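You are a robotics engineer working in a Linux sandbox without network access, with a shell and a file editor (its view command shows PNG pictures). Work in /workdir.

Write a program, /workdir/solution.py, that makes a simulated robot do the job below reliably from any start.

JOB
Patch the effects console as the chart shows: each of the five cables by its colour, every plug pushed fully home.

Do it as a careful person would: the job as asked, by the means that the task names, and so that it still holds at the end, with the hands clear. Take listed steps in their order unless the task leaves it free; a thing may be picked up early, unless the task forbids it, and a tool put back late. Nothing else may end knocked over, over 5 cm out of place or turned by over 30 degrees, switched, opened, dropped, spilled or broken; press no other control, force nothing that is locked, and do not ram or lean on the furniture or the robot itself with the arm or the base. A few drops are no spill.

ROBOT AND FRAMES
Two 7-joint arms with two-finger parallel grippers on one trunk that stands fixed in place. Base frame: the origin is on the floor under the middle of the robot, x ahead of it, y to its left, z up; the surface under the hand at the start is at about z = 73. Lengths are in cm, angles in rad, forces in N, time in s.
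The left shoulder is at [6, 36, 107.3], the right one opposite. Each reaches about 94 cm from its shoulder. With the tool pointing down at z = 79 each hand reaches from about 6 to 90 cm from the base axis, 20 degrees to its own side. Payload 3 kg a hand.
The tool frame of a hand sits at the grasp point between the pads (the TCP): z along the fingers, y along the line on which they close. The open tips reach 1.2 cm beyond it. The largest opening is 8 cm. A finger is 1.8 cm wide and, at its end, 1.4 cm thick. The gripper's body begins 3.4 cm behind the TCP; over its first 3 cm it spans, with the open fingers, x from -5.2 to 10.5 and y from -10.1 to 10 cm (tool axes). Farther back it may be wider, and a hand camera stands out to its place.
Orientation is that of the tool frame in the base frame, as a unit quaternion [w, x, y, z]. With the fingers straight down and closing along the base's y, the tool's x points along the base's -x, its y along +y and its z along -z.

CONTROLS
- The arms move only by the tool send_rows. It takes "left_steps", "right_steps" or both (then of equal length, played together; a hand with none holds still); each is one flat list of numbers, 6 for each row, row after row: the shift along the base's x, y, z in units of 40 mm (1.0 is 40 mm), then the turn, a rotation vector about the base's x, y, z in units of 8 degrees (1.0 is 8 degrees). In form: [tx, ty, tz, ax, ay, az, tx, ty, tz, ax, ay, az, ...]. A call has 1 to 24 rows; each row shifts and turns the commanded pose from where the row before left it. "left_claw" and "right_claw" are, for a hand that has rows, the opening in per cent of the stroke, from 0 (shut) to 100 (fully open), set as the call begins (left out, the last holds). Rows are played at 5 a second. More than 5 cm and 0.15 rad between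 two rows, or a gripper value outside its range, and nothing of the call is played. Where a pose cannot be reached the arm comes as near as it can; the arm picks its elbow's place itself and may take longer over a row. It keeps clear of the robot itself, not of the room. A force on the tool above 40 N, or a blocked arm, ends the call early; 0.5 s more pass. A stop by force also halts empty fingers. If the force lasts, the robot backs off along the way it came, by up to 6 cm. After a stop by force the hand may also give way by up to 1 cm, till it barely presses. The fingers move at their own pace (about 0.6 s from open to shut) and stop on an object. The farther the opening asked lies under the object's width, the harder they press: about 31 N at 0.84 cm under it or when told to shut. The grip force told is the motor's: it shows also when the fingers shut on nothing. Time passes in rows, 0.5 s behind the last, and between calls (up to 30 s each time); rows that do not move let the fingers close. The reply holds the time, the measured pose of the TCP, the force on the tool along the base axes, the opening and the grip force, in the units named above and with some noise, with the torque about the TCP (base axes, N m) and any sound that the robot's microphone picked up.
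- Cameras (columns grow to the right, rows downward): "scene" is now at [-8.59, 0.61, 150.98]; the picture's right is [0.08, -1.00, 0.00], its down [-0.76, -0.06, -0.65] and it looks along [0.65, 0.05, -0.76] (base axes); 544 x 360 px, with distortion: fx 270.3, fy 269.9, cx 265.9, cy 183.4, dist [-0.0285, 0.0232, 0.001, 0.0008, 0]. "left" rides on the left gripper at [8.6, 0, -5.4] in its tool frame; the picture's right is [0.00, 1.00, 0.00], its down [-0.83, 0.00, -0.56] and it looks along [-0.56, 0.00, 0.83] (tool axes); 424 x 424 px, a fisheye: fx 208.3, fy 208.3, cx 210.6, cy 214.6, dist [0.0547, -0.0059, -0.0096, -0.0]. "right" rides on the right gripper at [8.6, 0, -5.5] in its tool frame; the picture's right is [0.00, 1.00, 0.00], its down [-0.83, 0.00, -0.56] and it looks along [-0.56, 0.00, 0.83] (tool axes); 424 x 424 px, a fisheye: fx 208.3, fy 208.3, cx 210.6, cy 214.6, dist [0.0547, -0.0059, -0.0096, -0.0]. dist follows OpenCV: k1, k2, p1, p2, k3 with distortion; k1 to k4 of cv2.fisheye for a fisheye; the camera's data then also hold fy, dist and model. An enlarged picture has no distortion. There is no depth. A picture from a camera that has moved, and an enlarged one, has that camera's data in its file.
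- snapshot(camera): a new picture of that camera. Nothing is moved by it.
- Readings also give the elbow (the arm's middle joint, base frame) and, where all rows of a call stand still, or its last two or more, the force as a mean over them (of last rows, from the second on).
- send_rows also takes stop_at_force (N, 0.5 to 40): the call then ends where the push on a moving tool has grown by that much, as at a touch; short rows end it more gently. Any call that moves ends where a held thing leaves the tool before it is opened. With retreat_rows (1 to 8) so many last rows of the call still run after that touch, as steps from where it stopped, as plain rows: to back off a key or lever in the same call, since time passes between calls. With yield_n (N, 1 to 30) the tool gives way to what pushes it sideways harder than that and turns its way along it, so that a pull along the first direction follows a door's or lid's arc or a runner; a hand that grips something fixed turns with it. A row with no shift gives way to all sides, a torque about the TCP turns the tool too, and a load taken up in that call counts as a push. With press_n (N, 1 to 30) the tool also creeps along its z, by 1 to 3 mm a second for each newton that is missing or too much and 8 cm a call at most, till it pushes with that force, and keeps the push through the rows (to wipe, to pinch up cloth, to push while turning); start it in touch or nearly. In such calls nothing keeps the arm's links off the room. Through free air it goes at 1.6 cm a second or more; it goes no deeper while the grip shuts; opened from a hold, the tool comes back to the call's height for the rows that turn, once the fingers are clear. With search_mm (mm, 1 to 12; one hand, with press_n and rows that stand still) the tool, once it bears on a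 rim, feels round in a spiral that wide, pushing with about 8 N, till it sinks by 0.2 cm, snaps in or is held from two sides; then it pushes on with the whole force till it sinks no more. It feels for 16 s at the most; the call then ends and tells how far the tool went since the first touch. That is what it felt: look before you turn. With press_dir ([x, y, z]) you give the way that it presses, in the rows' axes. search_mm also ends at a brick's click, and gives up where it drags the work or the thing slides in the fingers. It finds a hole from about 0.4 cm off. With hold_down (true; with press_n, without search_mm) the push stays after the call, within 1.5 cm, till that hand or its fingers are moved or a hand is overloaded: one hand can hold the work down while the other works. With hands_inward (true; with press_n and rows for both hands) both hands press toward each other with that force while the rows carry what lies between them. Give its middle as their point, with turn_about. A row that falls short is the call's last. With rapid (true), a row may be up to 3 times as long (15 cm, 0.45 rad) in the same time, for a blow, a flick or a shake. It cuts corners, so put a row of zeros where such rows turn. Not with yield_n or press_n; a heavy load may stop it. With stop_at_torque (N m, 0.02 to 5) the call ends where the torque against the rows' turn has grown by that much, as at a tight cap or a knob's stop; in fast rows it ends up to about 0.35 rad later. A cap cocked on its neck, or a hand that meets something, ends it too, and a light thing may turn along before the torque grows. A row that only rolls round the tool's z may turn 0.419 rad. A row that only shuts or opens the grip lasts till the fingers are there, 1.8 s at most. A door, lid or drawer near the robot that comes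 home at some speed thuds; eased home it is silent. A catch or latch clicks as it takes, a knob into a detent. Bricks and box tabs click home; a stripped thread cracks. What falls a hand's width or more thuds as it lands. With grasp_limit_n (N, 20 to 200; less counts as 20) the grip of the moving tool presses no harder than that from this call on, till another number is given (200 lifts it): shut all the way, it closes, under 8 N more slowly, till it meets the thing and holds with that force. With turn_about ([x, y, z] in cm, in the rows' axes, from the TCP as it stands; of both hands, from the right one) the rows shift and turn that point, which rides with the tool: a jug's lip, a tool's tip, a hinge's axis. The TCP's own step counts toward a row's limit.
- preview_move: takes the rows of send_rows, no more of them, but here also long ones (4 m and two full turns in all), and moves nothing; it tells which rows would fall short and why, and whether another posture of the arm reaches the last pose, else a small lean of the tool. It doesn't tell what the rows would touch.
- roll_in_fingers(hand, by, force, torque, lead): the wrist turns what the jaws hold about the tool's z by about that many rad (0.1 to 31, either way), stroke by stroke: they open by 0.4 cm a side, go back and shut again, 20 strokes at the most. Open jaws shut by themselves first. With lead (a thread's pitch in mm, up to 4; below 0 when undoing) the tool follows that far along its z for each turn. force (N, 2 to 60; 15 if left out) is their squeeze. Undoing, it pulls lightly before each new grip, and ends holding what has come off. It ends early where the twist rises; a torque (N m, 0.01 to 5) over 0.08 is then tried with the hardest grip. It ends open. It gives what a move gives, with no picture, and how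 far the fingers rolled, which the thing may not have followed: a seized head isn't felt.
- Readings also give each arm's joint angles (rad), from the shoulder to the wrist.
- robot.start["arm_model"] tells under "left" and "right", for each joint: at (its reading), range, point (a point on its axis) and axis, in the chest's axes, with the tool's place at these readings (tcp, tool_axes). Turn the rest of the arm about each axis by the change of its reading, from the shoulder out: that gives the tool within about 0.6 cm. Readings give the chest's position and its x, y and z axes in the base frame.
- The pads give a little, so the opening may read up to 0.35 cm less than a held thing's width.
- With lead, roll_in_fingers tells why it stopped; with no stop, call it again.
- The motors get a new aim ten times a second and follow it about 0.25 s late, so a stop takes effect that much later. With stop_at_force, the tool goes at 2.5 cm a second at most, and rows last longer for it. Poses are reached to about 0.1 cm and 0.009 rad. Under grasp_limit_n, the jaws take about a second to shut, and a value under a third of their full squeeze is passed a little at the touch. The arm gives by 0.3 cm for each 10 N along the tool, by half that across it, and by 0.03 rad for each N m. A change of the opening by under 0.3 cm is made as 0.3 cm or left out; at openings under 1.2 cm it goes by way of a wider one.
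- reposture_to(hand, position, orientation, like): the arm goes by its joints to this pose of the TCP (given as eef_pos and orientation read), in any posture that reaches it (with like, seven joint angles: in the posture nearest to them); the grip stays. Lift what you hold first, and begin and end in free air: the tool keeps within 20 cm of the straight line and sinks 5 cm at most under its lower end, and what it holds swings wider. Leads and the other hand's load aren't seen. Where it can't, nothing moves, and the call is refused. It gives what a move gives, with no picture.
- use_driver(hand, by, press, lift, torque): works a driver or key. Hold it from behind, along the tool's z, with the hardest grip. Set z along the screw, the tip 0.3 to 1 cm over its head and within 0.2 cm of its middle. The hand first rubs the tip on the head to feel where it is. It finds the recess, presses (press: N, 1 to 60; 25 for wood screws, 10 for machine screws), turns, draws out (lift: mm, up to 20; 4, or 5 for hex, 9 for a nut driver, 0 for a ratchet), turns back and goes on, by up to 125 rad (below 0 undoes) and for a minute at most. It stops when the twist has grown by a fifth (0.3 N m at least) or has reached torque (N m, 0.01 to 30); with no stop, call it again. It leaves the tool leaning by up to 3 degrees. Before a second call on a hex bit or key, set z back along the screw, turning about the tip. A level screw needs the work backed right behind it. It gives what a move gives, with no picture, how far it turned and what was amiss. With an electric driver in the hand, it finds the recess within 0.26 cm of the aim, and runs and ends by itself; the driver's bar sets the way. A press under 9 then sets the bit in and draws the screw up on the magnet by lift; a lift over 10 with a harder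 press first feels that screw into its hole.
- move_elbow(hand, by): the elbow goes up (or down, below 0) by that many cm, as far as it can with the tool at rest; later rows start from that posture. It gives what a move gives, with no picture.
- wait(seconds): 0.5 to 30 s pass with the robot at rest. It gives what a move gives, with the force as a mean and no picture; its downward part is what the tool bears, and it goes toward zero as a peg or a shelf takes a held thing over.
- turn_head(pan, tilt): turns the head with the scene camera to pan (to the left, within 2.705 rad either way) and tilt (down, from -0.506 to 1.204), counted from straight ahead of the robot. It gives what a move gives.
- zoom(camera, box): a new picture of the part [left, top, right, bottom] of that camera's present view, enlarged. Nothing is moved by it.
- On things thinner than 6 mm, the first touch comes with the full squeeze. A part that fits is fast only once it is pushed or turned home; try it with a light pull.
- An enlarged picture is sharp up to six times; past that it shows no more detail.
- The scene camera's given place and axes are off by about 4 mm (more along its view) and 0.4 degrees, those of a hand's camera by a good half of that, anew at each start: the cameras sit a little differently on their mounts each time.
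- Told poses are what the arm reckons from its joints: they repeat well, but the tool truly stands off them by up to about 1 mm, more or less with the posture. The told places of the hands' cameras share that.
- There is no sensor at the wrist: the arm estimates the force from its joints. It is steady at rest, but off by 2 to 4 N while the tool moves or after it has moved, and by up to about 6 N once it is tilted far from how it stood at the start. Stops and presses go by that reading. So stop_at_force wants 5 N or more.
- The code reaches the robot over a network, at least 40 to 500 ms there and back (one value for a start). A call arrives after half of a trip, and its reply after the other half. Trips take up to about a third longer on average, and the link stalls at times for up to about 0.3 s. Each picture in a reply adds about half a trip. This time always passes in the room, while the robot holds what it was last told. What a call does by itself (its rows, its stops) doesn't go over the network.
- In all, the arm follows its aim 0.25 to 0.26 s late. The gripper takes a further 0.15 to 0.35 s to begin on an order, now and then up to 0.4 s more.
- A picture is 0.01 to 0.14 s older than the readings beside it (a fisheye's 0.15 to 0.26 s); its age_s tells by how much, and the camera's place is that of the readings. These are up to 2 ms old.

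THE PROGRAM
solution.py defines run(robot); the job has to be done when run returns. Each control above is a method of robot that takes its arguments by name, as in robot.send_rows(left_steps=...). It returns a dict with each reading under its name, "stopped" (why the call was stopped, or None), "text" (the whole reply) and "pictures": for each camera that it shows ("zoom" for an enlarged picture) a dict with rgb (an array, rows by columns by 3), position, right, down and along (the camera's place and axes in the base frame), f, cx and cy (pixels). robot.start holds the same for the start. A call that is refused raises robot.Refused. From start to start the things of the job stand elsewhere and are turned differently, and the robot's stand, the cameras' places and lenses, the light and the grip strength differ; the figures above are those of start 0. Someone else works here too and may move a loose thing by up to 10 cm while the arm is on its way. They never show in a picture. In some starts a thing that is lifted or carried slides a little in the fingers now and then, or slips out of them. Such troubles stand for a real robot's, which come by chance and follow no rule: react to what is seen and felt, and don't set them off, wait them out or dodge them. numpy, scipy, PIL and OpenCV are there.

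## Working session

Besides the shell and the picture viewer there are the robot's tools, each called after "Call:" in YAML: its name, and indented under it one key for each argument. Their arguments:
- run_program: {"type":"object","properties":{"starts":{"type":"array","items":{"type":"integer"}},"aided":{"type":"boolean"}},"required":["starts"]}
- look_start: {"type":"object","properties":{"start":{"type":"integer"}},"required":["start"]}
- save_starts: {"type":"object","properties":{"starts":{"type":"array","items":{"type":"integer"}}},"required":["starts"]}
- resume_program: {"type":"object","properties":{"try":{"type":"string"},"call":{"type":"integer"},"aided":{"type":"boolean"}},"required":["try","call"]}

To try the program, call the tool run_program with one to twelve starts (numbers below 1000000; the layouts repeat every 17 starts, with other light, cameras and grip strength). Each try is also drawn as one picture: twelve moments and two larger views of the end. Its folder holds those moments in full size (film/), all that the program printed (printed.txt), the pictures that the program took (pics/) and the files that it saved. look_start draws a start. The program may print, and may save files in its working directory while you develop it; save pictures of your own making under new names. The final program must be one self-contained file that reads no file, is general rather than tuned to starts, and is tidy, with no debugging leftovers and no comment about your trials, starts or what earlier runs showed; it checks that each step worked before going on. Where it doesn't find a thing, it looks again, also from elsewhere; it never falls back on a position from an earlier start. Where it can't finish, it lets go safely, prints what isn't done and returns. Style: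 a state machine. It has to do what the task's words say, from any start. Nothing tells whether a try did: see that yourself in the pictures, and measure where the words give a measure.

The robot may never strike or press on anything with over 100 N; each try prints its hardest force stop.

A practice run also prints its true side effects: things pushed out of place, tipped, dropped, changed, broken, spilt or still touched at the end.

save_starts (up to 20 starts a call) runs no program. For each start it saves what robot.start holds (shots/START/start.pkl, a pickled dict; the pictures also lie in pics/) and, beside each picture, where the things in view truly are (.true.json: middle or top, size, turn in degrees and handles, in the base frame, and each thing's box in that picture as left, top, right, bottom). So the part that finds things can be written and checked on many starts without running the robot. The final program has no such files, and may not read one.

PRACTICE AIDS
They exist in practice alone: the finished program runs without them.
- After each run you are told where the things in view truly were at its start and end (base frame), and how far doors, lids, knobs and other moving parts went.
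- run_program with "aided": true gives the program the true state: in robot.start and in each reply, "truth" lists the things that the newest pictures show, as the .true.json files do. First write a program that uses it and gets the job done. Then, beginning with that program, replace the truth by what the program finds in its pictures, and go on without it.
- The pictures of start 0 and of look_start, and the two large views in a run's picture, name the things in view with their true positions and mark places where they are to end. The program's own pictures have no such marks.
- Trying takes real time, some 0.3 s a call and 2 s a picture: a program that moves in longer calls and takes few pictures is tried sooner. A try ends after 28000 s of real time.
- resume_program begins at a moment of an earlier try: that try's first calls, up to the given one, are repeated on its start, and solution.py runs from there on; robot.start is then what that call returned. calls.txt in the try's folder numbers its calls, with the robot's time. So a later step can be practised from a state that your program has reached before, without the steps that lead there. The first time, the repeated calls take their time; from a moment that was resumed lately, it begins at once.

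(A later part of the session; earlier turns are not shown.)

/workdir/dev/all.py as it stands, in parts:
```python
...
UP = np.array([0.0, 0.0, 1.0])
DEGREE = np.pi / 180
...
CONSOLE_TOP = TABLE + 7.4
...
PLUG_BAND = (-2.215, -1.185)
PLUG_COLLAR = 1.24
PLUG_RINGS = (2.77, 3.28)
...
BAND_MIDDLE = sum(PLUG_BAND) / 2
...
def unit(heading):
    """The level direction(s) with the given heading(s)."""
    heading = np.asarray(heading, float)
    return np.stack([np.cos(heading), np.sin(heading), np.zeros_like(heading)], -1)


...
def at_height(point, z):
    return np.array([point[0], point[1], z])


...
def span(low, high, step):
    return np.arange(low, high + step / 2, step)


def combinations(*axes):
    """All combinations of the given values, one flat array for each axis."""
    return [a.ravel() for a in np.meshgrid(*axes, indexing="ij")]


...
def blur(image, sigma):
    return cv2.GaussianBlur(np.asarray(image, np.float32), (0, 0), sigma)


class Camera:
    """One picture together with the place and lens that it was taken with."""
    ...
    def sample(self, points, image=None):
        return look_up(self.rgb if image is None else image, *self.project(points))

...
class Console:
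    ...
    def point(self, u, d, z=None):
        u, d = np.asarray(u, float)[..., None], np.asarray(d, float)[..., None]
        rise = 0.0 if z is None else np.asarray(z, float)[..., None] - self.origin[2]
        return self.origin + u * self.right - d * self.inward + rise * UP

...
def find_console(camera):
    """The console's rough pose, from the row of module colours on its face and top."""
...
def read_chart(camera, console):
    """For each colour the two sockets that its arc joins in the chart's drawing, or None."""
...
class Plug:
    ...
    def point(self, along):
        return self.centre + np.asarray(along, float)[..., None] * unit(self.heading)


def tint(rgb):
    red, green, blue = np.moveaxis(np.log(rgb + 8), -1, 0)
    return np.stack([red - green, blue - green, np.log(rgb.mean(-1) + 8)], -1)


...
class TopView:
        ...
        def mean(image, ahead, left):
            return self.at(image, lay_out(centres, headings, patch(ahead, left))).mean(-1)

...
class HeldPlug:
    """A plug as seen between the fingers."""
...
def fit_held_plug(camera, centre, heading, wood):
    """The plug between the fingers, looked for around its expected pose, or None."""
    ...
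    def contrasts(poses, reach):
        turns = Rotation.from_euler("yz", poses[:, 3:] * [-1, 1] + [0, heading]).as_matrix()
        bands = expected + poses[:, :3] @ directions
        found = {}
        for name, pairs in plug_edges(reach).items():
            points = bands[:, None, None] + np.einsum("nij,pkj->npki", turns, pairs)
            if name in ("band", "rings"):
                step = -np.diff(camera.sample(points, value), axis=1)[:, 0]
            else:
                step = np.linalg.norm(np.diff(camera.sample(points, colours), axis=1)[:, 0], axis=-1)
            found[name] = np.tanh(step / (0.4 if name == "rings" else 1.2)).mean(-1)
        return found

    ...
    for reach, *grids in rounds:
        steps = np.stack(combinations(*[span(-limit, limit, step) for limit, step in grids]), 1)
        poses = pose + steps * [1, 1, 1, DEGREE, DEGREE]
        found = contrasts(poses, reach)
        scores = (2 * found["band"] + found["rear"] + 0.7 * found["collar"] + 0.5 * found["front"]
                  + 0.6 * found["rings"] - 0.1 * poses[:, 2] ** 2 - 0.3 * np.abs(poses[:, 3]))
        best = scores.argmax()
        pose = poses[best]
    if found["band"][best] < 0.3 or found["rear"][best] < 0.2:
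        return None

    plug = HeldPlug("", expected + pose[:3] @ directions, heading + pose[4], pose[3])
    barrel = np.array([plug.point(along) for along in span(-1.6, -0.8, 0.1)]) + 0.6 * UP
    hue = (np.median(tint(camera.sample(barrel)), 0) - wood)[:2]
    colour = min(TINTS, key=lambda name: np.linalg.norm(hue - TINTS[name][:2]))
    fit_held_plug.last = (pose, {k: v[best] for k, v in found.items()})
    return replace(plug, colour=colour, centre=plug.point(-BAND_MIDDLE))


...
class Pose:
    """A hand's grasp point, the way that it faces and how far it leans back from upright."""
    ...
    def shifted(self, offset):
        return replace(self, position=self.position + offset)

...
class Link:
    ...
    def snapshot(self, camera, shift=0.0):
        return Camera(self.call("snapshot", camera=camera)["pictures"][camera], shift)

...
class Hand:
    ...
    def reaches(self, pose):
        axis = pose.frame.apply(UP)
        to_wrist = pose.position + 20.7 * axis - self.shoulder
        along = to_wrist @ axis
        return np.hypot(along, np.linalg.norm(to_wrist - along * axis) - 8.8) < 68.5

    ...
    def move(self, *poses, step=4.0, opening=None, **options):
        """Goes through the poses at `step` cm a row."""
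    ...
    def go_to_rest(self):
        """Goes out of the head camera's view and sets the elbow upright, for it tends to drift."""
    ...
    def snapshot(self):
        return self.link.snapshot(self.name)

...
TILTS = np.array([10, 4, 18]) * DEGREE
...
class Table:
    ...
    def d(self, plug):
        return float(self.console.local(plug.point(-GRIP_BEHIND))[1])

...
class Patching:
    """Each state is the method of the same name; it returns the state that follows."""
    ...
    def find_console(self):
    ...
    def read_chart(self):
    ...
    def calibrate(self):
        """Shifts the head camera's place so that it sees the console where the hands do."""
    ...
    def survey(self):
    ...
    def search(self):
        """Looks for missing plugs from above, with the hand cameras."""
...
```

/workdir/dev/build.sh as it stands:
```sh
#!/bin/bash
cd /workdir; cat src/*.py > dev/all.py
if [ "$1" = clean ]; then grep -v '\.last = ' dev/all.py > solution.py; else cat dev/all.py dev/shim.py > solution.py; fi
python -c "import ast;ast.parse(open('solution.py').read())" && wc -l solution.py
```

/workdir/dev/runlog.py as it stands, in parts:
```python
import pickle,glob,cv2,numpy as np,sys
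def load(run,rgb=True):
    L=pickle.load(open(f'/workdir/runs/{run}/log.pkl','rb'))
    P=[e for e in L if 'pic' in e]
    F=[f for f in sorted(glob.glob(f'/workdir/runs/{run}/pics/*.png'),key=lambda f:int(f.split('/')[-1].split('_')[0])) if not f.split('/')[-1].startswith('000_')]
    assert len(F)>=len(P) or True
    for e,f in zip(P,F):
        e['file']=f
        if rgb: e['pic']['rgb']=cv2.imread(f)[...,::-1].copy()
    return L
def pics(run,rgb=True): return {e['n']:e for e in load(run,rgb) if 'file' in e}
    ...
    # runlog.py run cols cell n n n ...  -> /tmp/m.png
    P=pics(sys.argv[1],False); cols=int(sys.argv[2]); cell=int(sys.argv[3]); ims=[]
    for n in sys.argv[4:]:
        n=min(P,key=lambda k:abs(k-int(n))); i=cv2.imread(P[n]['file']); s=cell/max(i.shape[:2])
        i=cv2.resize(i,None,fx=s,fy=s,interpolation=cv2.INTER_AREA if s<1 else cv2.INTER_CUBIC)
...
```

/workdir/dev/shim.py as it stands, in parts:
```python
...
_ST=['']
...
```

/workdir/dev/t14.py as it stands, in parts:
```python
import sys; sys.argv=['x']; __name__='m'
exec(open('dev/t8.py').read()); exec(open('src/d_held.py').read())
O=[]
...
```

Call:
resume_program:
  try: "017_start11"
  call: 88

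```text
start 11: the program ran to its end; ended at 227 s after 16 calls; force stops 0; side effects: patch rack is still touched; patch purple cable b is still touched; picture: runs/018_start11/film.png
truly, at the start (base frame, cm): red patch cable middle [41.0, 12.9, 73.3]; red patch plug middle [53.8, 13.7, 73.7], turned -100.0 degrees; red patch plug middle [52.7, 7.8, 73.7], turned -100.0 degrees; white patch cable middle [54.6, 37.6, 73.3]; white patch plug middle [67.0, 34.4, 73.7], turned -118.0 degrees; white patch plug middle [64.1, 29.1, 73.7], turned -118.0 degrees; green patch cable middle [41.6, -15.1, 73.3]; green patch plug middle [53.9, -11.9, 73.7], turned -89.0 degrees; green patch plug middle [54.0, -17.9, 73.7], turned -89.0 degrees; purple patch cable middle [42.0, 0.2, 73.3]; purple patch plug middle [54.4, 3.1, 73.7], turned -90.0 degrees; purple patch plug middle [54.3, -2.9, 73.7], turned -90.0 degrees; orange patch cable middle [58.6, -38.2, 73.3]; orange patch plug middle [68.9, -30.9, 73.7], turned -68.0 degrees; orange patch plug middle [71.2, -36.4, 73.7], turned -68.0 degrees; effects console middle [76.4, 2.3, 76.7], turned -89.0 degrees
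truly, at the end (base frame, cm): red patch cable middle [41.0, 12.9, 73.3]; red patch plug middle [53.8, 13.7, 73.7], turned -100.0 degrees; red patch plug middle [52.7, 7.8, 73.7], turned -100.0 degrees; white patch cable middle [54.6, 37.6, 73.3]; white patch plug middle [67.0, 34.4, 73.7], turned -118.0 degrees; white patch plug middle [64.1, 29.1, 73.7], turned -118.0 degrees; green patch cable middle [45.3, -24.0, 73.3]; green patch plug middle [57.6, -20.6, 73.7], turned -89.0 degrees; green patch plug middle [57.7, -27.1, 73.7], turned -90.0 degrees; purple patch cable middle [53.1, -8.8, 74.2]; purple patch plug middle [57.7, 5.4, 73.7], turned -37.0 degrees; purple patch plug middle [68.5, -11.9, 76.8], turned -89.0 degrees; orange patch cable middle [58.6, -38.2, 73.3]; orange patch plug middle [68.9, -30.9, 73.7], turned -68.0 degrees; orange patch plug middle [71.2, -36.4, 73.7], turned -68.0 degrees; effects console middle [76.4, 2.3, 76.7], turned -89.0 degrees
0 [0.00,0.00,0.00|19,3,3] yaw0.0 tilt10.1 
up0.12 [0.02,0.00,0.01|18,2,1] yaw-0.0 tilt9.9 
  back [0.02,0.00,0.01|16,2,2] yaw-0.1 tilt9.9 
dn0.12 [0.03,-0.01,0.00|17,3,6] yaw-0.1 tilt10.0 
  back [0.03,-0.01,0.00|17,2,4] yaw-0.1 tilt10.0 
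rt0.12 [0.03,0.00,0.01|15,0,2] yaw-0.1 tilt9.9 
  back [0.03,-0.01,0.01|17,2,4] yaw-0.1 tilt10.0 
lf0.12 [0.04,-0.01,0.01|18,4,5] yaw-0.1 tilt10.0 
  back [0.04,-0.01,0.01|17,4,5] yaw-0.1 tilt9.9 
up0.22 [0.05,0.00,0.02|14,2,-1] yaw-0.0 tilt9.9 
  back [0.05,-0.01,0.01|16,2,4] yaw-0.1 tilt9.9 
dn0.22 [0.05,-0.01,0.01|18,3,8] yaw-0.2 tilt9.9 
  back [0.05,-0.01,0.01|17,3,4] yaw-0.1 tilt9.9 
rt0.22 [0.05,0.00,0.01|15,-1,3] yaw-0.1 tilt9.9 
  back [0.06,-0.03,0.00|17,2,4] yaw-0.1 tilt9.9 
lf0.22 [0.06,-0.03,0.01|18,6,5] yaw-0.2 tilt9.9 
  back [0.06,-0.03,0.01|17,3,4] yaw-0.1 tilt9.9
```

Call:
resume_program:
  try: "017_start8"
  call: 190

```text
start 8: the program ran to its end; ended at 378 s after 2 calls; force stops 0; side effects: patch rack is still touched; patch purple cable a is still touched; picture: runs/019_start8/film.png
truly, at the start (base frame, cm): red patch cable middle [45.8, 10.1, 73.3]; red patch plug middle [57.3, 15.4, 73.7], turned -79.0 degrees; red patch plug middle [58.5, 9.5, 73.7], turned -79.0 degrees; white patch cable middle [54.7, 35.9, 73.3]; white patch plug middle [67.1, 33.1, 73.7], turned -116.0 degrees; white patch plug middle [64.5, 27.7, 73.7], turned -116.0 degrees; green patch cable middle [51.5, -15.6, 73.3]; green patch plug middle [62.2, -8.8, 73.7], turned -71.0 degrees; green patch plug middle [64.2, -14.5, 73.7], turned -71.0 degrees; purple patch cable middle [55.9, -3.4, 73.3]; purple patch plug middle [66.9, 3.0, 73.7], turned -73.0 degrees; purple patch plug middle [68.6, -2.7, 73.7], turned -73.0 degrees; orange patch cable middle [56.1, -34.4, 73.3]; orange patch plug middle [65.4, -25.8, 73.7], turned -61.0 degrees; orange patch plug middle [68.4, -31.0, 73.7], turned -61.0 degrees; effects console middle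 [80.3, 1.7, 76.7], turned -90.0 degrees
truly, at the end (base frame, cm): red patch cable middle [45.8, 10.1, 73.3]; red patch plug middle [57.3, 15.4, 73.7], turned -79.0 degrees; red patch plug middle [58.5, 9.5, 73.7], turned -79.0 degrees; white patch cable middle [54.7, 35.9, 73.3]; white patch plug middle [67.1, 33.1, 73.7], turned -116.0 degrees; white patch plug middle [64.5, 27.7, 73.7], turned -116.0 degrees; green patch cable middle [50.9, -23.6, 73.3]; green patch plug middle [62.3, -20.4, 73.7], turned -91.0 degrees; green patch plug middle [64.2, -26.9, 73.7], turned -94.0 degrees; purple patch cable middle [61.0, -6.4, 75.5]; purple patch plug middle [72.5, -0.2, 76.9], turned -90.0 degrees; purple patch plug middle [73.7, -12.2, 77.0], turned -91.0 degrees; orange patch cable middle [52.0, -35.9, 73.3]; orange patch plug middle [64.2, -33.6, 73.7], turned -93.0 degrees; orange patch plug middle [64.4, -40.0, 73.7], turned -97.0 degrees; effects console middle [80.3, 1.7, 76.7], turned -90.0 degrees
0 [0.00,0.00,0.00|20,4,4] yaw0.0 tilt10.2 
up0.12 [0.29,0.03,0.03|12,1,2] yaw0.1 tilt10.0 
  back [0.38,0.02,0.04|11,1,4] yaw0.1 tilt10.1
```

Call:
resume_program:
  try: "017_start2"
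  call: 175

```text
start 2: the program ran to its end; ended at 351 s after 4 calls; force stops 0; side effects: patch rack is still touched; patch purple cable a is still touched; picture: runs/020_start2/film.png
truly, at the start (base frame, cm): red patch cable middle [44.3, 3.1, 73.3]; red patch plug middle [56.1, 7.7, 73.7], turned -83.0 degrees; red patch plug middle [56.9, 1.7, 73.7], turned -83.0 degrees; white patch cable middle [47.2, 15.1, 73.3]; white patch plug middle [59.3, 19.3, 73.7], turned -85.0 degrees; white patch plug middle [59.8, 13.3, 73.7], turned -84.0 degrees; green patch cable middle [45.7, -27.4, 73.3]; green patch plug middle [57.9, -23.6, 73.7], turned -86.0 degrees; green patch plug middle [58.3, -29.5, 73.7], turned -86.0 degrees; purple patch cable middle [45.0, -12.3, 73.3]; purple patch plug middle [57.2, -8.7, 73.7], turned -87.0 degrees; purple patch plug middle [57.5, -14.7, 73.7], turned -87.0 degrees; orange patch cable middle [45.2, -42.6, 73.3]; orange patch plug middle [56.8, -37.3, 73.7], turned -79.0 degrees; orange patch plug middle [57.9, -43.2, 73.7], turned -79.0 degrees; effects console middle [71.3, -11.3, 76.7], turned -89.0 degrees
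truly, at the end (base frame, cm): red patch cable middle [44.3, 3.1, 73.3]; red patch plug middle [56.1, 7.7, 73.7], turned -83.0 degrees; red patch plug middle [56.9, 1.7, 73.7], turned -83.0 degrees; white patch cable middle [47.2, 15.1, 73.3]; white patch plug middle [59.3, 19.3, 73.7], turned -85.0 degrees; white patch plug middle [59.8, 13.3, 73.7], turned -84.0 degrees; green patch cable middle [43.9, -36.8, 73.3]; green patch plug middle [56.0, -33.8, 73.7], turned -90.0 degrees; green patch plug middle [56.6, -40.6, 73.7], turned -95.0 degrees; purple patch cable middle [52.1, -20.0, 75.5]; purple patch plug middle [63.5, -13.5, 76.9], turned -89.0 degrees; purple patch plug middle [65.0, -25.4, 77.0], turned -89.0 degrees; orange patch cable middle [44.2, -49.7, 73.3]; orange patch plug middle [56.4, -46.8, 73.7], turned -90.0 degrees; orange patch plug middle [56.7, -53.6, 73.7], turned -96.0 degrees; effects console middle [71.3, -11.3, 76.7], turned -89.0 degrees
0 [0.00,0.00,0.00|18,2,2] yaw0.0 tilt10.0 
up0.12 [0.20,-0.01,0.02|11,1,-1] yaw-0.0 tilt9.8 
  back [0.20,0.00,0.02|11,1,0] yaw-0.0 tilt9.9 
dn0.12 [0.21,0.01,0.01|12,1,2] yaw0.1 tilt10.0 
  back [0.21,0.00,0.01|12,2,1] yaw-0.0 tilt10.0
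```

```bash
cd /workdir; cat > dev/t21.py <<'E'
import sys,re,glob; sys.path.insert(0,'dev')
from all import *
import runlog
for run in sorted(glob.glob('runs/017_*')):
    run=run[5:]; P=runlog.pics(run,False); N=open(f'runs/{run}/notes.txt').read().split('\n')
    out=[]
    for i,l in enumerate(N):
        m=re.match(r'\s+held (\d+) (\w+) \[(.*?)\] pitch (\S+) yaw (\S+) \| hex \[(.*?)\]',l)
        if not m: continue
        e=P[int(m[1])]; st=e['st']; h=e['cam']; tcp=np.array(st[h+'_eef_pos'])
        T=[t for t in e['truth'] if 'plug' in t['name'] and m[2] in t['name'] and np.linalg.norm(np.array(t['centre'])-tcp)<3]
        if not T: continue
        t=min(T,key=lambda t:np.linalg.norm(np.array(t['centre'])-tcp))
        off=eval(m[3]); hexo=eval(m[6])
        # target z from the last carry line
        tz=[eval(re.search(r'target (\[.*?\])',x)[1])[2] for x in N[:i] if 'carry -> BRACE' in x][-1]
        est=tcp[2]-0.75+off[2]-(77+tz+hexo[1]); true=t['centre'][2]-77
        nxt=[x for x in N[i:i+8] if ' enter -> ' in x][0]; ok='PUSH' in nxt
        fin=[x for x in N[i:i+8] if ' push -> ' in x]
        f=re.findall(r'\[([-\d.]+),([-\d.]+),([-\d.]+)\|',fin[0])[-1] if ok and fin else None
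        q=np.array(st[h+'_orientation']); tilt=np.degrees(np.arcsin(Rotation.from_quat(np.roll(q,-1)).apply([-1,0,0])[2]))
        out.append(f"{h[0]}{tilt:.0f} m{t['centre'][2]-tcp[2]:.2f} v{est-true:+.2f} {'f'+f[2] if f else 'W'}")
    print(run,' | '.join(out))
print(t)
E
python dev/t21.py
```

```text
017_start0 r10 m-0.85 v+0.07 f0.07 | r10 m-0.80 v+0.03 f0.05 | l11 m-0.90 v+0.07 f0.00 | l10 m-0.78 v+0.09 W | l10 m-0.76 v-0.04 f-0.00 | r0 m-0.97 v-0.11 f-0.08
017_start1 r10 m-0.75 v+0.07 f0.10 | r10 m-0.78 v+0.04 f0.05 | l10 m-0.91 v+0.03 f-0.02 | l10 m-0.75 v-0.03 f0.02 | r10 m-0.86 v-0.12 f-0.04 | r10 m-0.95 v+0.12 f0.10 | l10 m-0.79 v-0.01 f-0.02 | l10 m-0.84 v-0.00 W | l10 m-0.89 v+0.12 W | l6 m-0.95 v+0.15 W | l6 m-0.88 v+0.09 W | l3 m-0.98 v+0.16 f0.10 | r12 m-0.80 v+0.06 f0.03 | r10 m-0.81 v-0.34 W | r10 m-0.83 v-0.28 W | r10 m-0.82 v-0.42 f-0.32
017_start10 r10 m-0.83 v+0.06 f0.08 | r10 m-0.84 v+0.07 f0.02 | l11 m-0.89 v+0.06 W | l11 m-0.85 v+0.04 f0.03 | l18 m-0.92 v+0.08 W | l16 m-0.97 v+0.11 f0.09 | r10 m-0.84 v-0.02 f-0.06 | r10 m-0.82 v+0.10 f0.11 | r10 m-0.82 v+0.09 W | r10 m-0.79 v+0.10 f0.12 | r10 m-0.78 v-0.07 f-0.05 | l10 m-0.87 v+0.10 W | l10 m-0.85 v+0.05 f0.07
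017_start11 r10 m-0.72 v+0.07 W | r11 m-0.72 v+0.05 f0.11 | r10 m-0.80 v+0.03 f-0.03 | l11 m-0.82 v+0.02 f0.01 | l10 m-0.85 v+0.04 f0.01 | r10 m-0.86 v+0.05 f0.02 | r10 m-0.82 v+0.14 W | r10 m-0.74 v+0.04 f0.07 | l11 m-0.82 v+0.01 f0.04 | l11 m-0.74 v+0.04 f0.08 | r10 m-0.83 v+0.13 f0.09 | r10 m-0.79 v-0.17 f-0.13
017_start2 r9 m-0.87 v+0.06 f0.03 | r10 m-0.87 v+0.12 W | r11 m-0.78 v+0.02 f0.08 | l10 m-0.77 v+0.00 f-0.02 | l10 m-0.84 v-0.03 f-0.03 | r10 m-0.91 v+0.02 f0.02 | r10 m-0.78 v+0.06 W | r10 m-0.77 v-0.01 f0.00 | l10 m-0.77 v-0.01 f-0.02 | l10 m-0.82 v+0.07 f-0.01 | r11 m-0.73 v+0.04 f0.05 | r10 m-0.85 v-0.08 f-0.10
017_start3 r10 m-0.84 v+0.08 W | r10 m-0.91 v+0.06 f0.05 | r10 m-0.77 v-0.05 f0.01 | r13 m-0.69 v-0.06 f0.00 | l11 m-0.97 v+0.09 f-0.07 | l10 m-0.93 v+0.08 f0.03 | r10 m-0.80 v-0.04 f-0.01 | r13 m-0.57 v-0.12 f-0.09 | l10 m-0.69 v-0.04 f1.17 | r10 m-0.80 v+0.00 f0.04
017_start5 r11 m-0.75 v+0.04 f0.07 | r10 m-0.85 v+0.09 f0.05 | l10 m-0.82 v-0.03 f-0.01 | l10 m-0.85 v-0.03 f-0.01 | r10 m-0.82 v+0.07 f0.04 | r10 m-0.87 v+0.11 W | r10 m-0.85 v+0.13 f0.09 | r11 m-0.89 v+0.11 f0.08 | r10 m-0.82 v-0.02 f0.01 | l10 m-0.89 v+0.02 f-0.01 | l11 m-0.74 v+0.06 W | l11 m-0.77 v+0.08 f0.09
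017_start8 r10 m-0.74 v+0.14 W | r10 m-0.74 v+0.13 f0.09 | r11 m-0.83 v+0.10 W | r10 m-0.79 v-0.04 f0.03 | l10 m-0.73 v-0.06 f-0.02 | l11 m-0.80 v+0.06 W | l10 m-0.77 v-0.14 W
{'name': 'red patch plug', 'centre': [69.9, 11.9, 76.9], 'size': [1.4, 1.4, 8.2], 'yaw': -90.0, 'tilt': 91, 'foot_top_z': [76.1, 77.6]}
```

```bash
cd /workdir; grep -E "^(75[4-9]|76[0-9]|77[0-9]|84[0-9]|85[0-9]|74[0-9])-" runs/017_start1/notes.txt | cut -c1-330; cat > dev/t22.py <<'E'
import sys,re,glob,pickle; sys.path.insert(0,'dev')
from all import *
import runlog
D=[]
for run in sorted(glob.glob('runs/017_*')+glob.glob('runs/009_*')):
    run=run[5:]; L=runlog.load(run); wood=None
    N=open(f'runs/{run}/notes.txt').read().split('\n')
    hov=[(int(l.split('-')[0]),float(re.search(r'behind (\S+)',l)[1])) for l in N if 'hover -> GRASP' in l and 'behind' in l]
    for e in L:
        if 'file' not in e: continue
        if e['state']=='hover': wood=np.median(tint(e['pic']['rgb'][60:220,100:320].astype(np.float32)).reshape(-1,3),0)
        if e['kind']=='zoom' and e['cam']!='scene':
            st=e['st']; h=e['cam']; tcp=np.array(st[h+'_eef_pos'])
            T=[t for t in e['truth'] if 'plug' in t['name'] and np.linalg.norm(np.array(t['centre'])-tcp)<3.5]
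            if not T: continue
            t=min(T,key=lambda t:np.linalg.norm(np.array(t['centre'])-tcp))
            x,y,z=Rotation.from_quat(np.roll(st[h+'_orientation'],-1)).apply([-1,0,0])
            b=[b for n,b in hov if n<e['n']][-1]
            D.append(dict(run=run,n=e['n'],state=e['state'],pic=e['pic'],tcp=tcp,heading=np.arctan2(y,x),tilt=np.arcsin(z),behind=b,wood=wood,truth=t))
pickle.dump(D,open('/tmp/held.pkl','wb')); print(len(D))
from collections import Counter
print(Counter(d['truth'].get('tilt') for d in D))
E
python dev/t22.py
```

```text
744-748 t1301 release -> SURVEY 
749-753 t1306 survey -> CHOOSE con [66.35, 8.02] 2.3 seats 0:0.22 1:0.13 3:0.04 4:0.07 5:-0.02 6:0.01 7:0.01 8:0.01 9:0.16 | o(25,14,-56,0.87)
754-753 t1306 choose -> HOVER orange u25 -> 10 right at [24.71, 13.78] head -56 tilt 10 open 2.9 behind 1.3
754-755 t1310 hover -> GRASP orange u25 -> 10 right at [24.04, 13.76] head -59 tilt 10 open 2.9 behind 1.3
756-759 t1320 grasp -> CHECK_GRIP width 1.26
760-760 t1320 check_grip -> CARRY 
761-763 t1324 carry -> BRACE target [0.35, 0.3, -0.2, -1.94] (np.int64(3), 3)
764-780 t1351 brace -> ENTER helper [-4.0, -2.29] [2.7, 4.0, 28.6] <81.97|-0,-0> <81.73|1,-0> <81.69|-1,3> <81.69|-2,9> <81.69|-4,13> <81.69|-3,18> <81.69|-4,21> <81.69|-2,23> <81.69|-2,25> <81.69|-2,26> <81.70|1,26> <81.70|0,27> <81.70|3,29>
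845-848 t1448 release -> SURVEY 
849-852 t1452 survey -> CHOOSE con [66.48, 8.02] 2.6 seats 0:0.22 1:0.10 3:0.07 4:0.07 5:-0.02 6:0.04 7:0.01 8:0.04 9:0.13 10:0.97 | 
853-852 t1452 choose -> GET_BEHIND 
853-860 t1467 get_behind -> BRACE 
435
Counter({90: 263, 91: 81, 92: 26, 89: 25, 93: 12, 87: 7, 81: 6, 94: 4, 84: 4, 80: 3, 88: 1, 111: 1, 96: 1, 82: 1})
```

```bash
cd /workdir; nproc; cat > dev/t23.py <<'E'
import sys,pickle; sys.path.insert(0,'dev')
import all as A
from all import *
from multiprocessing import Pool
cv2.setNumThreads(1)
D=pickle.load(open('/tmp/held.pkl','rb'))
def f(d):
    cam=Camera(d['pic']); exp=d['tcp']+d['behind']*unit(d['heading'])-0.75*UP
    p=A.fit_held_plug(cam,exp,d['heading'],d['wood'])
    return p,A.fit_held_plug.last
if __name__=='__main__':
    R=Pool(4).map(f,D); pickle.dump(R,open('/tmp/heldres.pkl','wb'))
    from collections import defaultdict
    S=defaultdict(list)
    for d,(p,last) in zip(D,R):
        col=d['truth']['name'].split()[0]; tp=d['truth']['tilt']-90
        if p is None or p.colour!=col or abs(p.pitch/DEGREE-tp)>2.5: print(d['run'],d['n'],col,'true',tp,'tool',round(d['tilt']/DEGREE),None if p is None else (p.colour,round(p.pitch/DEGREE,1)),{k:round(float(v),2) for k,v in last[1].items()})
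        if p is not None: S[col].append((p.pitch/DEGREE-tp,last[1]['band'],last[1]['rear']))
    for c,v in S.items(): v=np.array(v); print(c,len(v),v.mean(0).round(2),v.std(0).round(2),v.min(0).round(2))
E
python - <<'E'
import re
s=open('src/d_held.py').read()
s=s.replace('''    if found["band"][best] < 0.3 or''','''    fit_held_plug.last = (pose, {k: v[best] for k, v in found.items()})
    if found["band"][best] < 0.3 or''').replace('''TINTS[name][:2]))
    fit_held_plug.last = (pose, {k: v[best] for k, v in found.items()})
''','''TINTS[name][:2]))
''')
open('src/d_held.py','w').write(s)
E
bash dev/build.sh; time python dev/t23.py | cut -c1-170
```

```text
2
1631 solution.py
009_start10 432 green true 0 tool 6 ('green', np.float64(3.1)) {'band': 0.49, 'rings': 0.27, 'collar': 0.04, 'rear': 0.34, 'front': 0.27}
009_start2 465 green true -6 tool 6 None {'band': 0.27, 'rings': 0.38, 'collar': 0.47, 'rear': 0.07, 'front': 0.34}
009_start2 483 green true -10 tool 12 None {'band': 0.18, 'rings': -0.02, 'collar': 0.28, 'rear': 0.59, 'front': 0.37}
009_start8 298 red true 0 tool 6 ('red', np.float64(3.0)) {'band': 0.47, 'rings': 0.4, 'collar': 0.07, 'rear': 0.24, 'front': 0.56}
009_start8 447 green true 6 tool 6 None {'band': 0.0, 'rings': 0.3, 'collar': 0.83, 'rear': 0.39, 'front': 0.25}
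009_start9 110 purple true 1 tool 5 None {'band': 0.41, 'rings': 0.61, 'collar': 0.53, 'rear': 0.2, 'front': 0.41}
017_start0 149 purple true 0 tool 10 ('purple', np.float64(2.6)) {'band': 0.49, 'rings': 0.53, 'collar': 0.19, 'rear': 0.35, 'front': 0.42}
017_start0 385 green true 0 tool 10 ('green', np.float64(10.1)) {'band': 0.36, 'rings': 0.27, 'collar': 0.34, 'rear': 0.47, 'front': 0.42}
017_start0 404 green true -10 tool 0 ('green', np.float64(-7.5)) {'band': 0.49, 'rings': 0.39, 'collar': 0.3, 'rear': 0.27, 'front': 0.51}
017_start1 643 orange true -1 tool 10 None {'band': 0.52, 'rings': 0.54, 'collar': 0.4, 'rear': 0.2, 'front': 0.49}
017_start1 650 orange true 0 tool 10 None {'band': 0.46, 'rings': 0.52, 'collar': 0.43, 'rear': 0.05, 'front': 0.42}
017_start1 654 orange true 0 tool 10 None {'band': 0.46, 'rings': 0.53, 'collar': 0.46, 'rear': 0.18, 'front': 0.43}
017_start1 674 orange true -6 tool 10 ('white', np.float64(-5.6)) {'band': 0.36, 'rings': 0.06, 'collar': 0.45, 'rear': 0.3, 'front': 0.38}
017_start1 678 orange true -6 tool 10 ('white', np.float64(-5.6)) {'band': 0.37, 'rings': 0.09, 'collar': 0.42, 'rear': 0.28, 'front': 0.36}
017_start11 52 purple true -1 tool 10 None {'band': 0.35, 'rings': 0.37, 'collar': 0.56, 'rear': 0.15, 'front': 0.38}
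017_start11 536 white true 0 tool 10 None {'band': 0.52, 'rings': 0.46, 'collar': 0.22, 'rear': 0.17, 'front': 0.31}
017_start2 519 white true 0 tool 10 None {'band': 0.48, 'rings': 0.46, 'collar': 0.39, 'rear': 0.19, 'front': 0.42}
017_start3 286 green true -9 tool 10 None {'band': 0.17, 'rings': -0.01, 'collar': 0.01, 'rear': 0.45, 'front': 0.31}
017_start3 315 green true -10 tool 10 None {'band': 0.17, 'rings': -0.01, 'collar': 0.06, 'rear': 0.55, 'front': 0.32}
017_start3 319 green true -9 tool 10 None {'band': 0.19, 'rings': -0.02, 'collar': 0.26, 'rear': 0.49, 'front': 0.5}
017_start3 323 green true -9 tool 10 None {'band': 0.18, 'rings': -0.05, 'collar': 0.28, 'rear': 0.47, 'front': 0.45}
017_start3 484 white true 0 tool 18 None {'band': 0.45, 'rings': 0.34, 'collar': 0.12, 'rear': 0.12, 'front': 0.42}
017_start3 488 white true 0 tool 18 None {'band': 0.41, 'rings': -0.03, 'collar': 0.45, 'rear': 0.15, 'front': 0.33}
017_start3 492 white true 0 tool 18 None {'band': 0.4, 'rings': 0.04, 'collar': 0.44, 'rear': 0.15, 'front': 0.34}
017_start3 523 white true -1 tool 18 ('white', np.float64(6.9)) {'band': 0.34, 'rings': 0.16, 'collar': 0.31, 'rear': 0.35, 'front': 0.5}
017_start5 613 white true 0 tool 10 None {'band': 0.63, 'rings': 0.54, 'collar': 0.5, 'rear': 0.2, 'front': 0.36}
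017_start5 682 white true 0 tool 10 None {'band': 0.61, 'rings': 0.49, 'collar': 0.34, 'rear': 0.19, 'front': 0.19}
017_start5 686 white true 0 tool 10 None {'band': 0.62, 'rings': 0.49, 'collar': 0.53, 'rear': 0.17, 'front': 0.43}
017_start5 690 white true 0 tool 10 None {'band': 0.63, 'rings': 0.52, 'collar': 0.52, 'rear': 0.18, 'front': 0.34}
017_start5 706 white true -9 tool 10 None {'band': 0.12, 'rings': 0.03, 'collar': 0.11, 'rear': 0.32, 'front': 0.28}
017_start5 710 white true -9 tool 10 None {'band': 0.24, 'rings': 0.14, 'collar': 0.24, 'rear': 0.04, 'front': 0.32}
017_start5 714 white true -9 tool 10 None {'band': 0.1, 'rings': -0.04, 'collar': 0.62, 'rear': 0.35, 'front': 0.17}
purple 100 [-0.26  0.49  0.4 ] [0.54 0.07 0.07] [-1.1   0.31  0.22]
red 79 [-0.03  0.47  0.34] [0.52 0.06 0.1 ] [-1.    0.31  0.2 ]
green 68 [0.2  0.45 0.38] [1.37 0.07 0.1 ] [-1.1   0.33  0.2 ]
white 87 [-0.17  0.59  0.57] [0.96 0.09 0.14] [-1.1   0.34  0.23]
orange 77 [-0.24  0.55  0.39] [0.51 0.09 0.09] [-2.1   0.36  0.21]
real	1m31.989s
user	2m52.568s
sys	0m8.126s
```

```bash
cd /workdir; cat > dev/t24.py <<'E'
import sys,pickle; sys.path.insert(0,'dev')
from all import *
from multiprocessing import Pool
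cv2.setNumThreads(1)
D=pickle.load(open('/tmp/held.pkl','rb'))
D=[d for k,d in enumerate(D) if k%3==0 or d['truth']['tilt'] not in (89,90,91) or (d['run'],d['n']) in [('009_start10',432),('009_start8',298),('017_start0',149),('017_start0',385),('017_start3',523),('017_start1',650),('017_start3',484),('017_start3',488),('017_start3',492),('017_start5',682)]]
def edges(reach,slant):
    def ring(along, radius, angles):
        along, radius, angles = np.broadcast_arrays(along, radius, np.multiply(angles, DEGREE))
        return np.stack([along - BAND_MIDDLE, radius * np.sin(angles), radius * np.cos(angles)], -1)
    def across(along, radius, step):
        arc = span(-50, 50, 12.5)
        return [ring(along - step, radius, arc), ring(along + step, radius, arc)]
    def outline(alongs, radii):
        sides = np.repeat([-84, 84], len(alongs))
        alongs, radii = np.tile(alongs, 2), np.tile(radii, 2)
        return [ring(alongs, radii - 0.6 * reach, sides), ring(alongs, radii + 0.6 * reach, sides)]
    return {"band": np.hstack([across(PLUG_BAND[0], 0.69, reach*slant), across(PLUG_BAND[1], 0.69, -reach*slant)]),
            "rings": np.hstack([[across(along, 0.31, side * 0.2)[0], across(along, 0.31, 0)[0]] for along in PLUG_RINGS for side in (-1, 1)]),
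            "collar": np.array(across(PLUG_COLLAR, 0.67, 1.5 * reach*slant)),
            "rear": np.array(outline([-4.0, -3.75, -3.5, -3.15, -2.95, -2.75], [0.485, 0.545, 0.61, 0.67, 0.67, 0.67])),
            "front": np.array(outline([0.7, 0.9, 1.1, 2.7, 3.0, 3.3], [0.67] * 3 + [0.31] * 3))}
def fit(d,V):
    camera=Camera(d['pic']); heading=d['heading']; centre=d['tcp']+d['behind']*unit(heading)-0.75*UP
    colours = np.log(blur(camera.rgb, 0.8) + 8); value = colours.max(-1)
    expected = centre + BAND_MIDDLE * unit(heading)
    sight = (expected - camera.position) / np.linalg.norm(expected - camera.position)
    directions = np.array([unit(heading), unit(heading + np.pi / 2), sight])
    def contrasts(poses, reach):
        turns = Rotation.from_euler("yz", poses[:, 3:] * [-1, 1] + [0, heading]).as_matrix()
        bands = expected + poses[:, :3] @ directions
        found = {}
        for name, pairs in edges(reach,V['slant']).items():
            points = bands[:, None, None] + np.einsum("nij,pkj->npki", turns, pairs)
            if name in ("band", "rings"): step = -np.diff(camera.sample(points, value), axis=1)[:, 0]
            else: step = np.linalg.norm(np.diff(camera.sample(points, colours), axis=1)[:, 0], axis=-1)
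            found[name] = np.tanh(step / {'rings':0.4,'band':V['bs']}.get(name,V['rs'])).mean(-1)
        return found
    rounds = ((0.14, (1.8, 0.1), (0.56, 0.08), (0, 1), V['p0'], (0, 1)),
              (0.09, (0.2, 0.05), (0.05, 0.05), (1.0, 0.125), (30, 1.5), (0, 1)),
              (0.05, (0.04, 0.02), (0.04, 0.02), (0.2, 0.1), (2, 1), (2, 1)),
              (0.04, (0.02, 0.01), (0.01, 0.01), (0.12, 0.04), (1.2, 0.4), (0.5, 0.5)))
    pose = np.zeros(5)
    for reach, *grids in rounds:
        steps = np.stack(combinations(*[span(-limit, limit, step) for limit, step in grids]), 1)
        poses = pose + steps * [1, 1, 1, DEGREE, DEGREE]
        found = contrasts(poses, reach)
        scores = (2 * found["band"] + V['wr']*found["rear"] + 0.7 * found["collar"] + 0.5 * found["front"] + 0.6 * found["rings"] - V['wd'] * poses[:, 2] ** 2 - V['wp'] * np.abs(poses[:, 3]))
        best = scores.argmax(); pose = poses[best]
    plug = HeldPlug("", expected + pose[:3] @ directions, heading + pose[4], pose[3])
    boot=np.array([plug.point(a) for a in span(-1.6,-0.8,0.1)])[:,None]+np.array([0.6*UP]+[0.45*UP+s*0.4*directions[1] for s in(-1,1)])
    return pose[3]/DEGREE,pose[2],{k:float(v[best]) for k,v in found.items()},np.median(tint(camera.sample(boot)).reshape(-1,3),0)-d['wood']
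VS=eval(sys.argv[1])
base=dict(slant=1,bs=1.2,rs=1.2,p0=(0,1),wr=1,wd=0.1,wp=0.3)
def job(a): return fit(D[a[0]],a[1])
if __name__=='__main__':
  with Pool(2) as pool:
    for v in VS:
        R=pool.map(job,[(k,{**base,**v}) for k in range(len(D))])
        tp=np.array([d['truth']['tilt']-90 for d in D]); e=np.array([r[0] for r in R])-tp; band=np.array([r[2]['band'] for r in R]); rear=np.array([r[2]['rear'] for r in R])
        lv=np.abs(tp)<5
        print(v,len(D),'level: sd %.2f mean %.2f n>2.5 %d band min %.2f rear min %.2f'%(e[lv].std(),e[lv].mean(),(np.abs(e[lv])>2.5).sum(),band[lv].min(),rear[lv].min()),[f"{D[k]['n']}:{e[k]:.0f}/{band[k]:.2f}" for k in np.flatnonzero(lv&(np.abs(e)>2.5))])
        print('   pitched',' '.join(f"{tp[k]}:{e[k]:.0f}/{band[k]:.2f}" for k in np.flatnonzero(~lv)))
        pickle.dump([(d['truth']['name'].split()[0],r[3]) for d,r in zip(D,R)],open('/tmp/hue.pkl','wb'))
E
time python dev/t24.py "[{},dict(rs=0.6),dict(slant=2,rs=0.6),dict(slant=2,rs=0.6,p0=(9,9),wd=0.3,wp=0.6),dict(slant=1.5,rs=0.6,bs=0.8,p0=(9,9),wd=0.3,wp=0.6)]"
```

```text
{} 197 level: sd 1.14 mean -0.09 n>2.5 5 band min 0.31 rear min 0.05 ['432:3/0.49', '298:3/0.47', '149:3/0.49', '385:10/0.36', '523:8/0.34']
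   pitched 21:-0/0.74 -6:3/0.27 -10:5/0.18 6:16/0.00 -10:3/0.49 -6:2/0.36 -6:0/0.36 -6:0/0.37 -9:3/0.17 -10:1/0.17 -9:10/0.19 -9:11/0.18 -8:2/0.40 -9:3/0.12 -9:3/0.24 -9:3/0.10
{'rs': 0.6} 197 level: sd 0.80 mean -0.15 n>2.5 3 band min 0.31 rear min 0.23 ['298:3/0.47', '149:3/0.50', '523:8/0.32']
   pitched 21:-0/0.73 -6:0/0.28 -10:5/0.19 6:16/0.00 -10:3/0.45 -6:2/0.38 -6:0/0.36 -6:0/0.36 -9:1/0.15 -10:1/0.17 -9:10/0.18 -9:11/0.17 -8:1/0.37 -9:3/0.10 -9:4/0.08 -9:4/0.09
{'slant': 2, 'rs': 0.6} 197 level: sd 1.52 mean 0.13 n>2.5 8 band min 0.36 rear min 0.31 ['216:11/0.36', '149:3/0.59', '385:8/0.39', '103:9/0.40', '157:3/0.56', '365:5/0.39', '433:6/0.47', '523:5/0.40']
   pitched 21:-0/0.77 -6:6/0.31 -10:4/0.28 6:15/0.01 -10:3/0.59 -6:2/0.54 -6:0/0.52 -6:0/0.54 -9:-0/0.22 -10:1/0.29 -9:1/0.33 -9:1/0.31 -8:1/0.56 -9:3/0.17 -9:2/0.38 -9:3/0.35
{'slant': 2, 'rs': 0.6, 'p0': (9, 9), 'wd': 0.3, 'wp': 0.6} 197 level: sd 1.86 mean 0.19 n>2.5 9 band min 0.33 rear min 0.32 ['304:3/0.67', '385:10/0.42', '358:10/0.35', '365:6/0.38', '423:9/0.38', '340:12/0.33', '433:7/0.38', '373:5/0.49', '523:5/0.40']
   pitched 21:-1/0.56 -6:2/0.43 -10:4/0.27 6:9/0.01 -10:1/0.53 -6:2/0.54 -6:0/0.52 -6:0/0.54 -9:-2/0.00 -10:1/0.29 -9:1/0.30 -9:1/0.31 -8:1/0.56 -9:3/0.18 -9:2/0.37 -9:3/0.35
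{'slant': 1.5, 'rs': 0.6, 'bs': 0.8, 'p0': (9, 9), 'wd': 0.3, 'wp': 0.6} 197 level: sd 0.88 mean -0.13 n>2.5 4 band min 0.49 rear min 0.31 ['298:3/0.77', '304:3/0.78', '385:8/0.49', '523:3/0.58']
   pitched 21:-1/0.85 -6:4/0.54 -10:4/0.31 6:15/0.01 -10:3/0.71 -6:2/0.67 -6:0/0.63 -6:0/0.64 -9:1/0.32 -10:1/0.35 -9:9/0.18 -9:1/0.36 -8:1/0.64 -9:3/0.48 -9:3/0.45 -9:3/0.49
real	3m34.829s
user	6m42.407s
sys	0m15.294s
```

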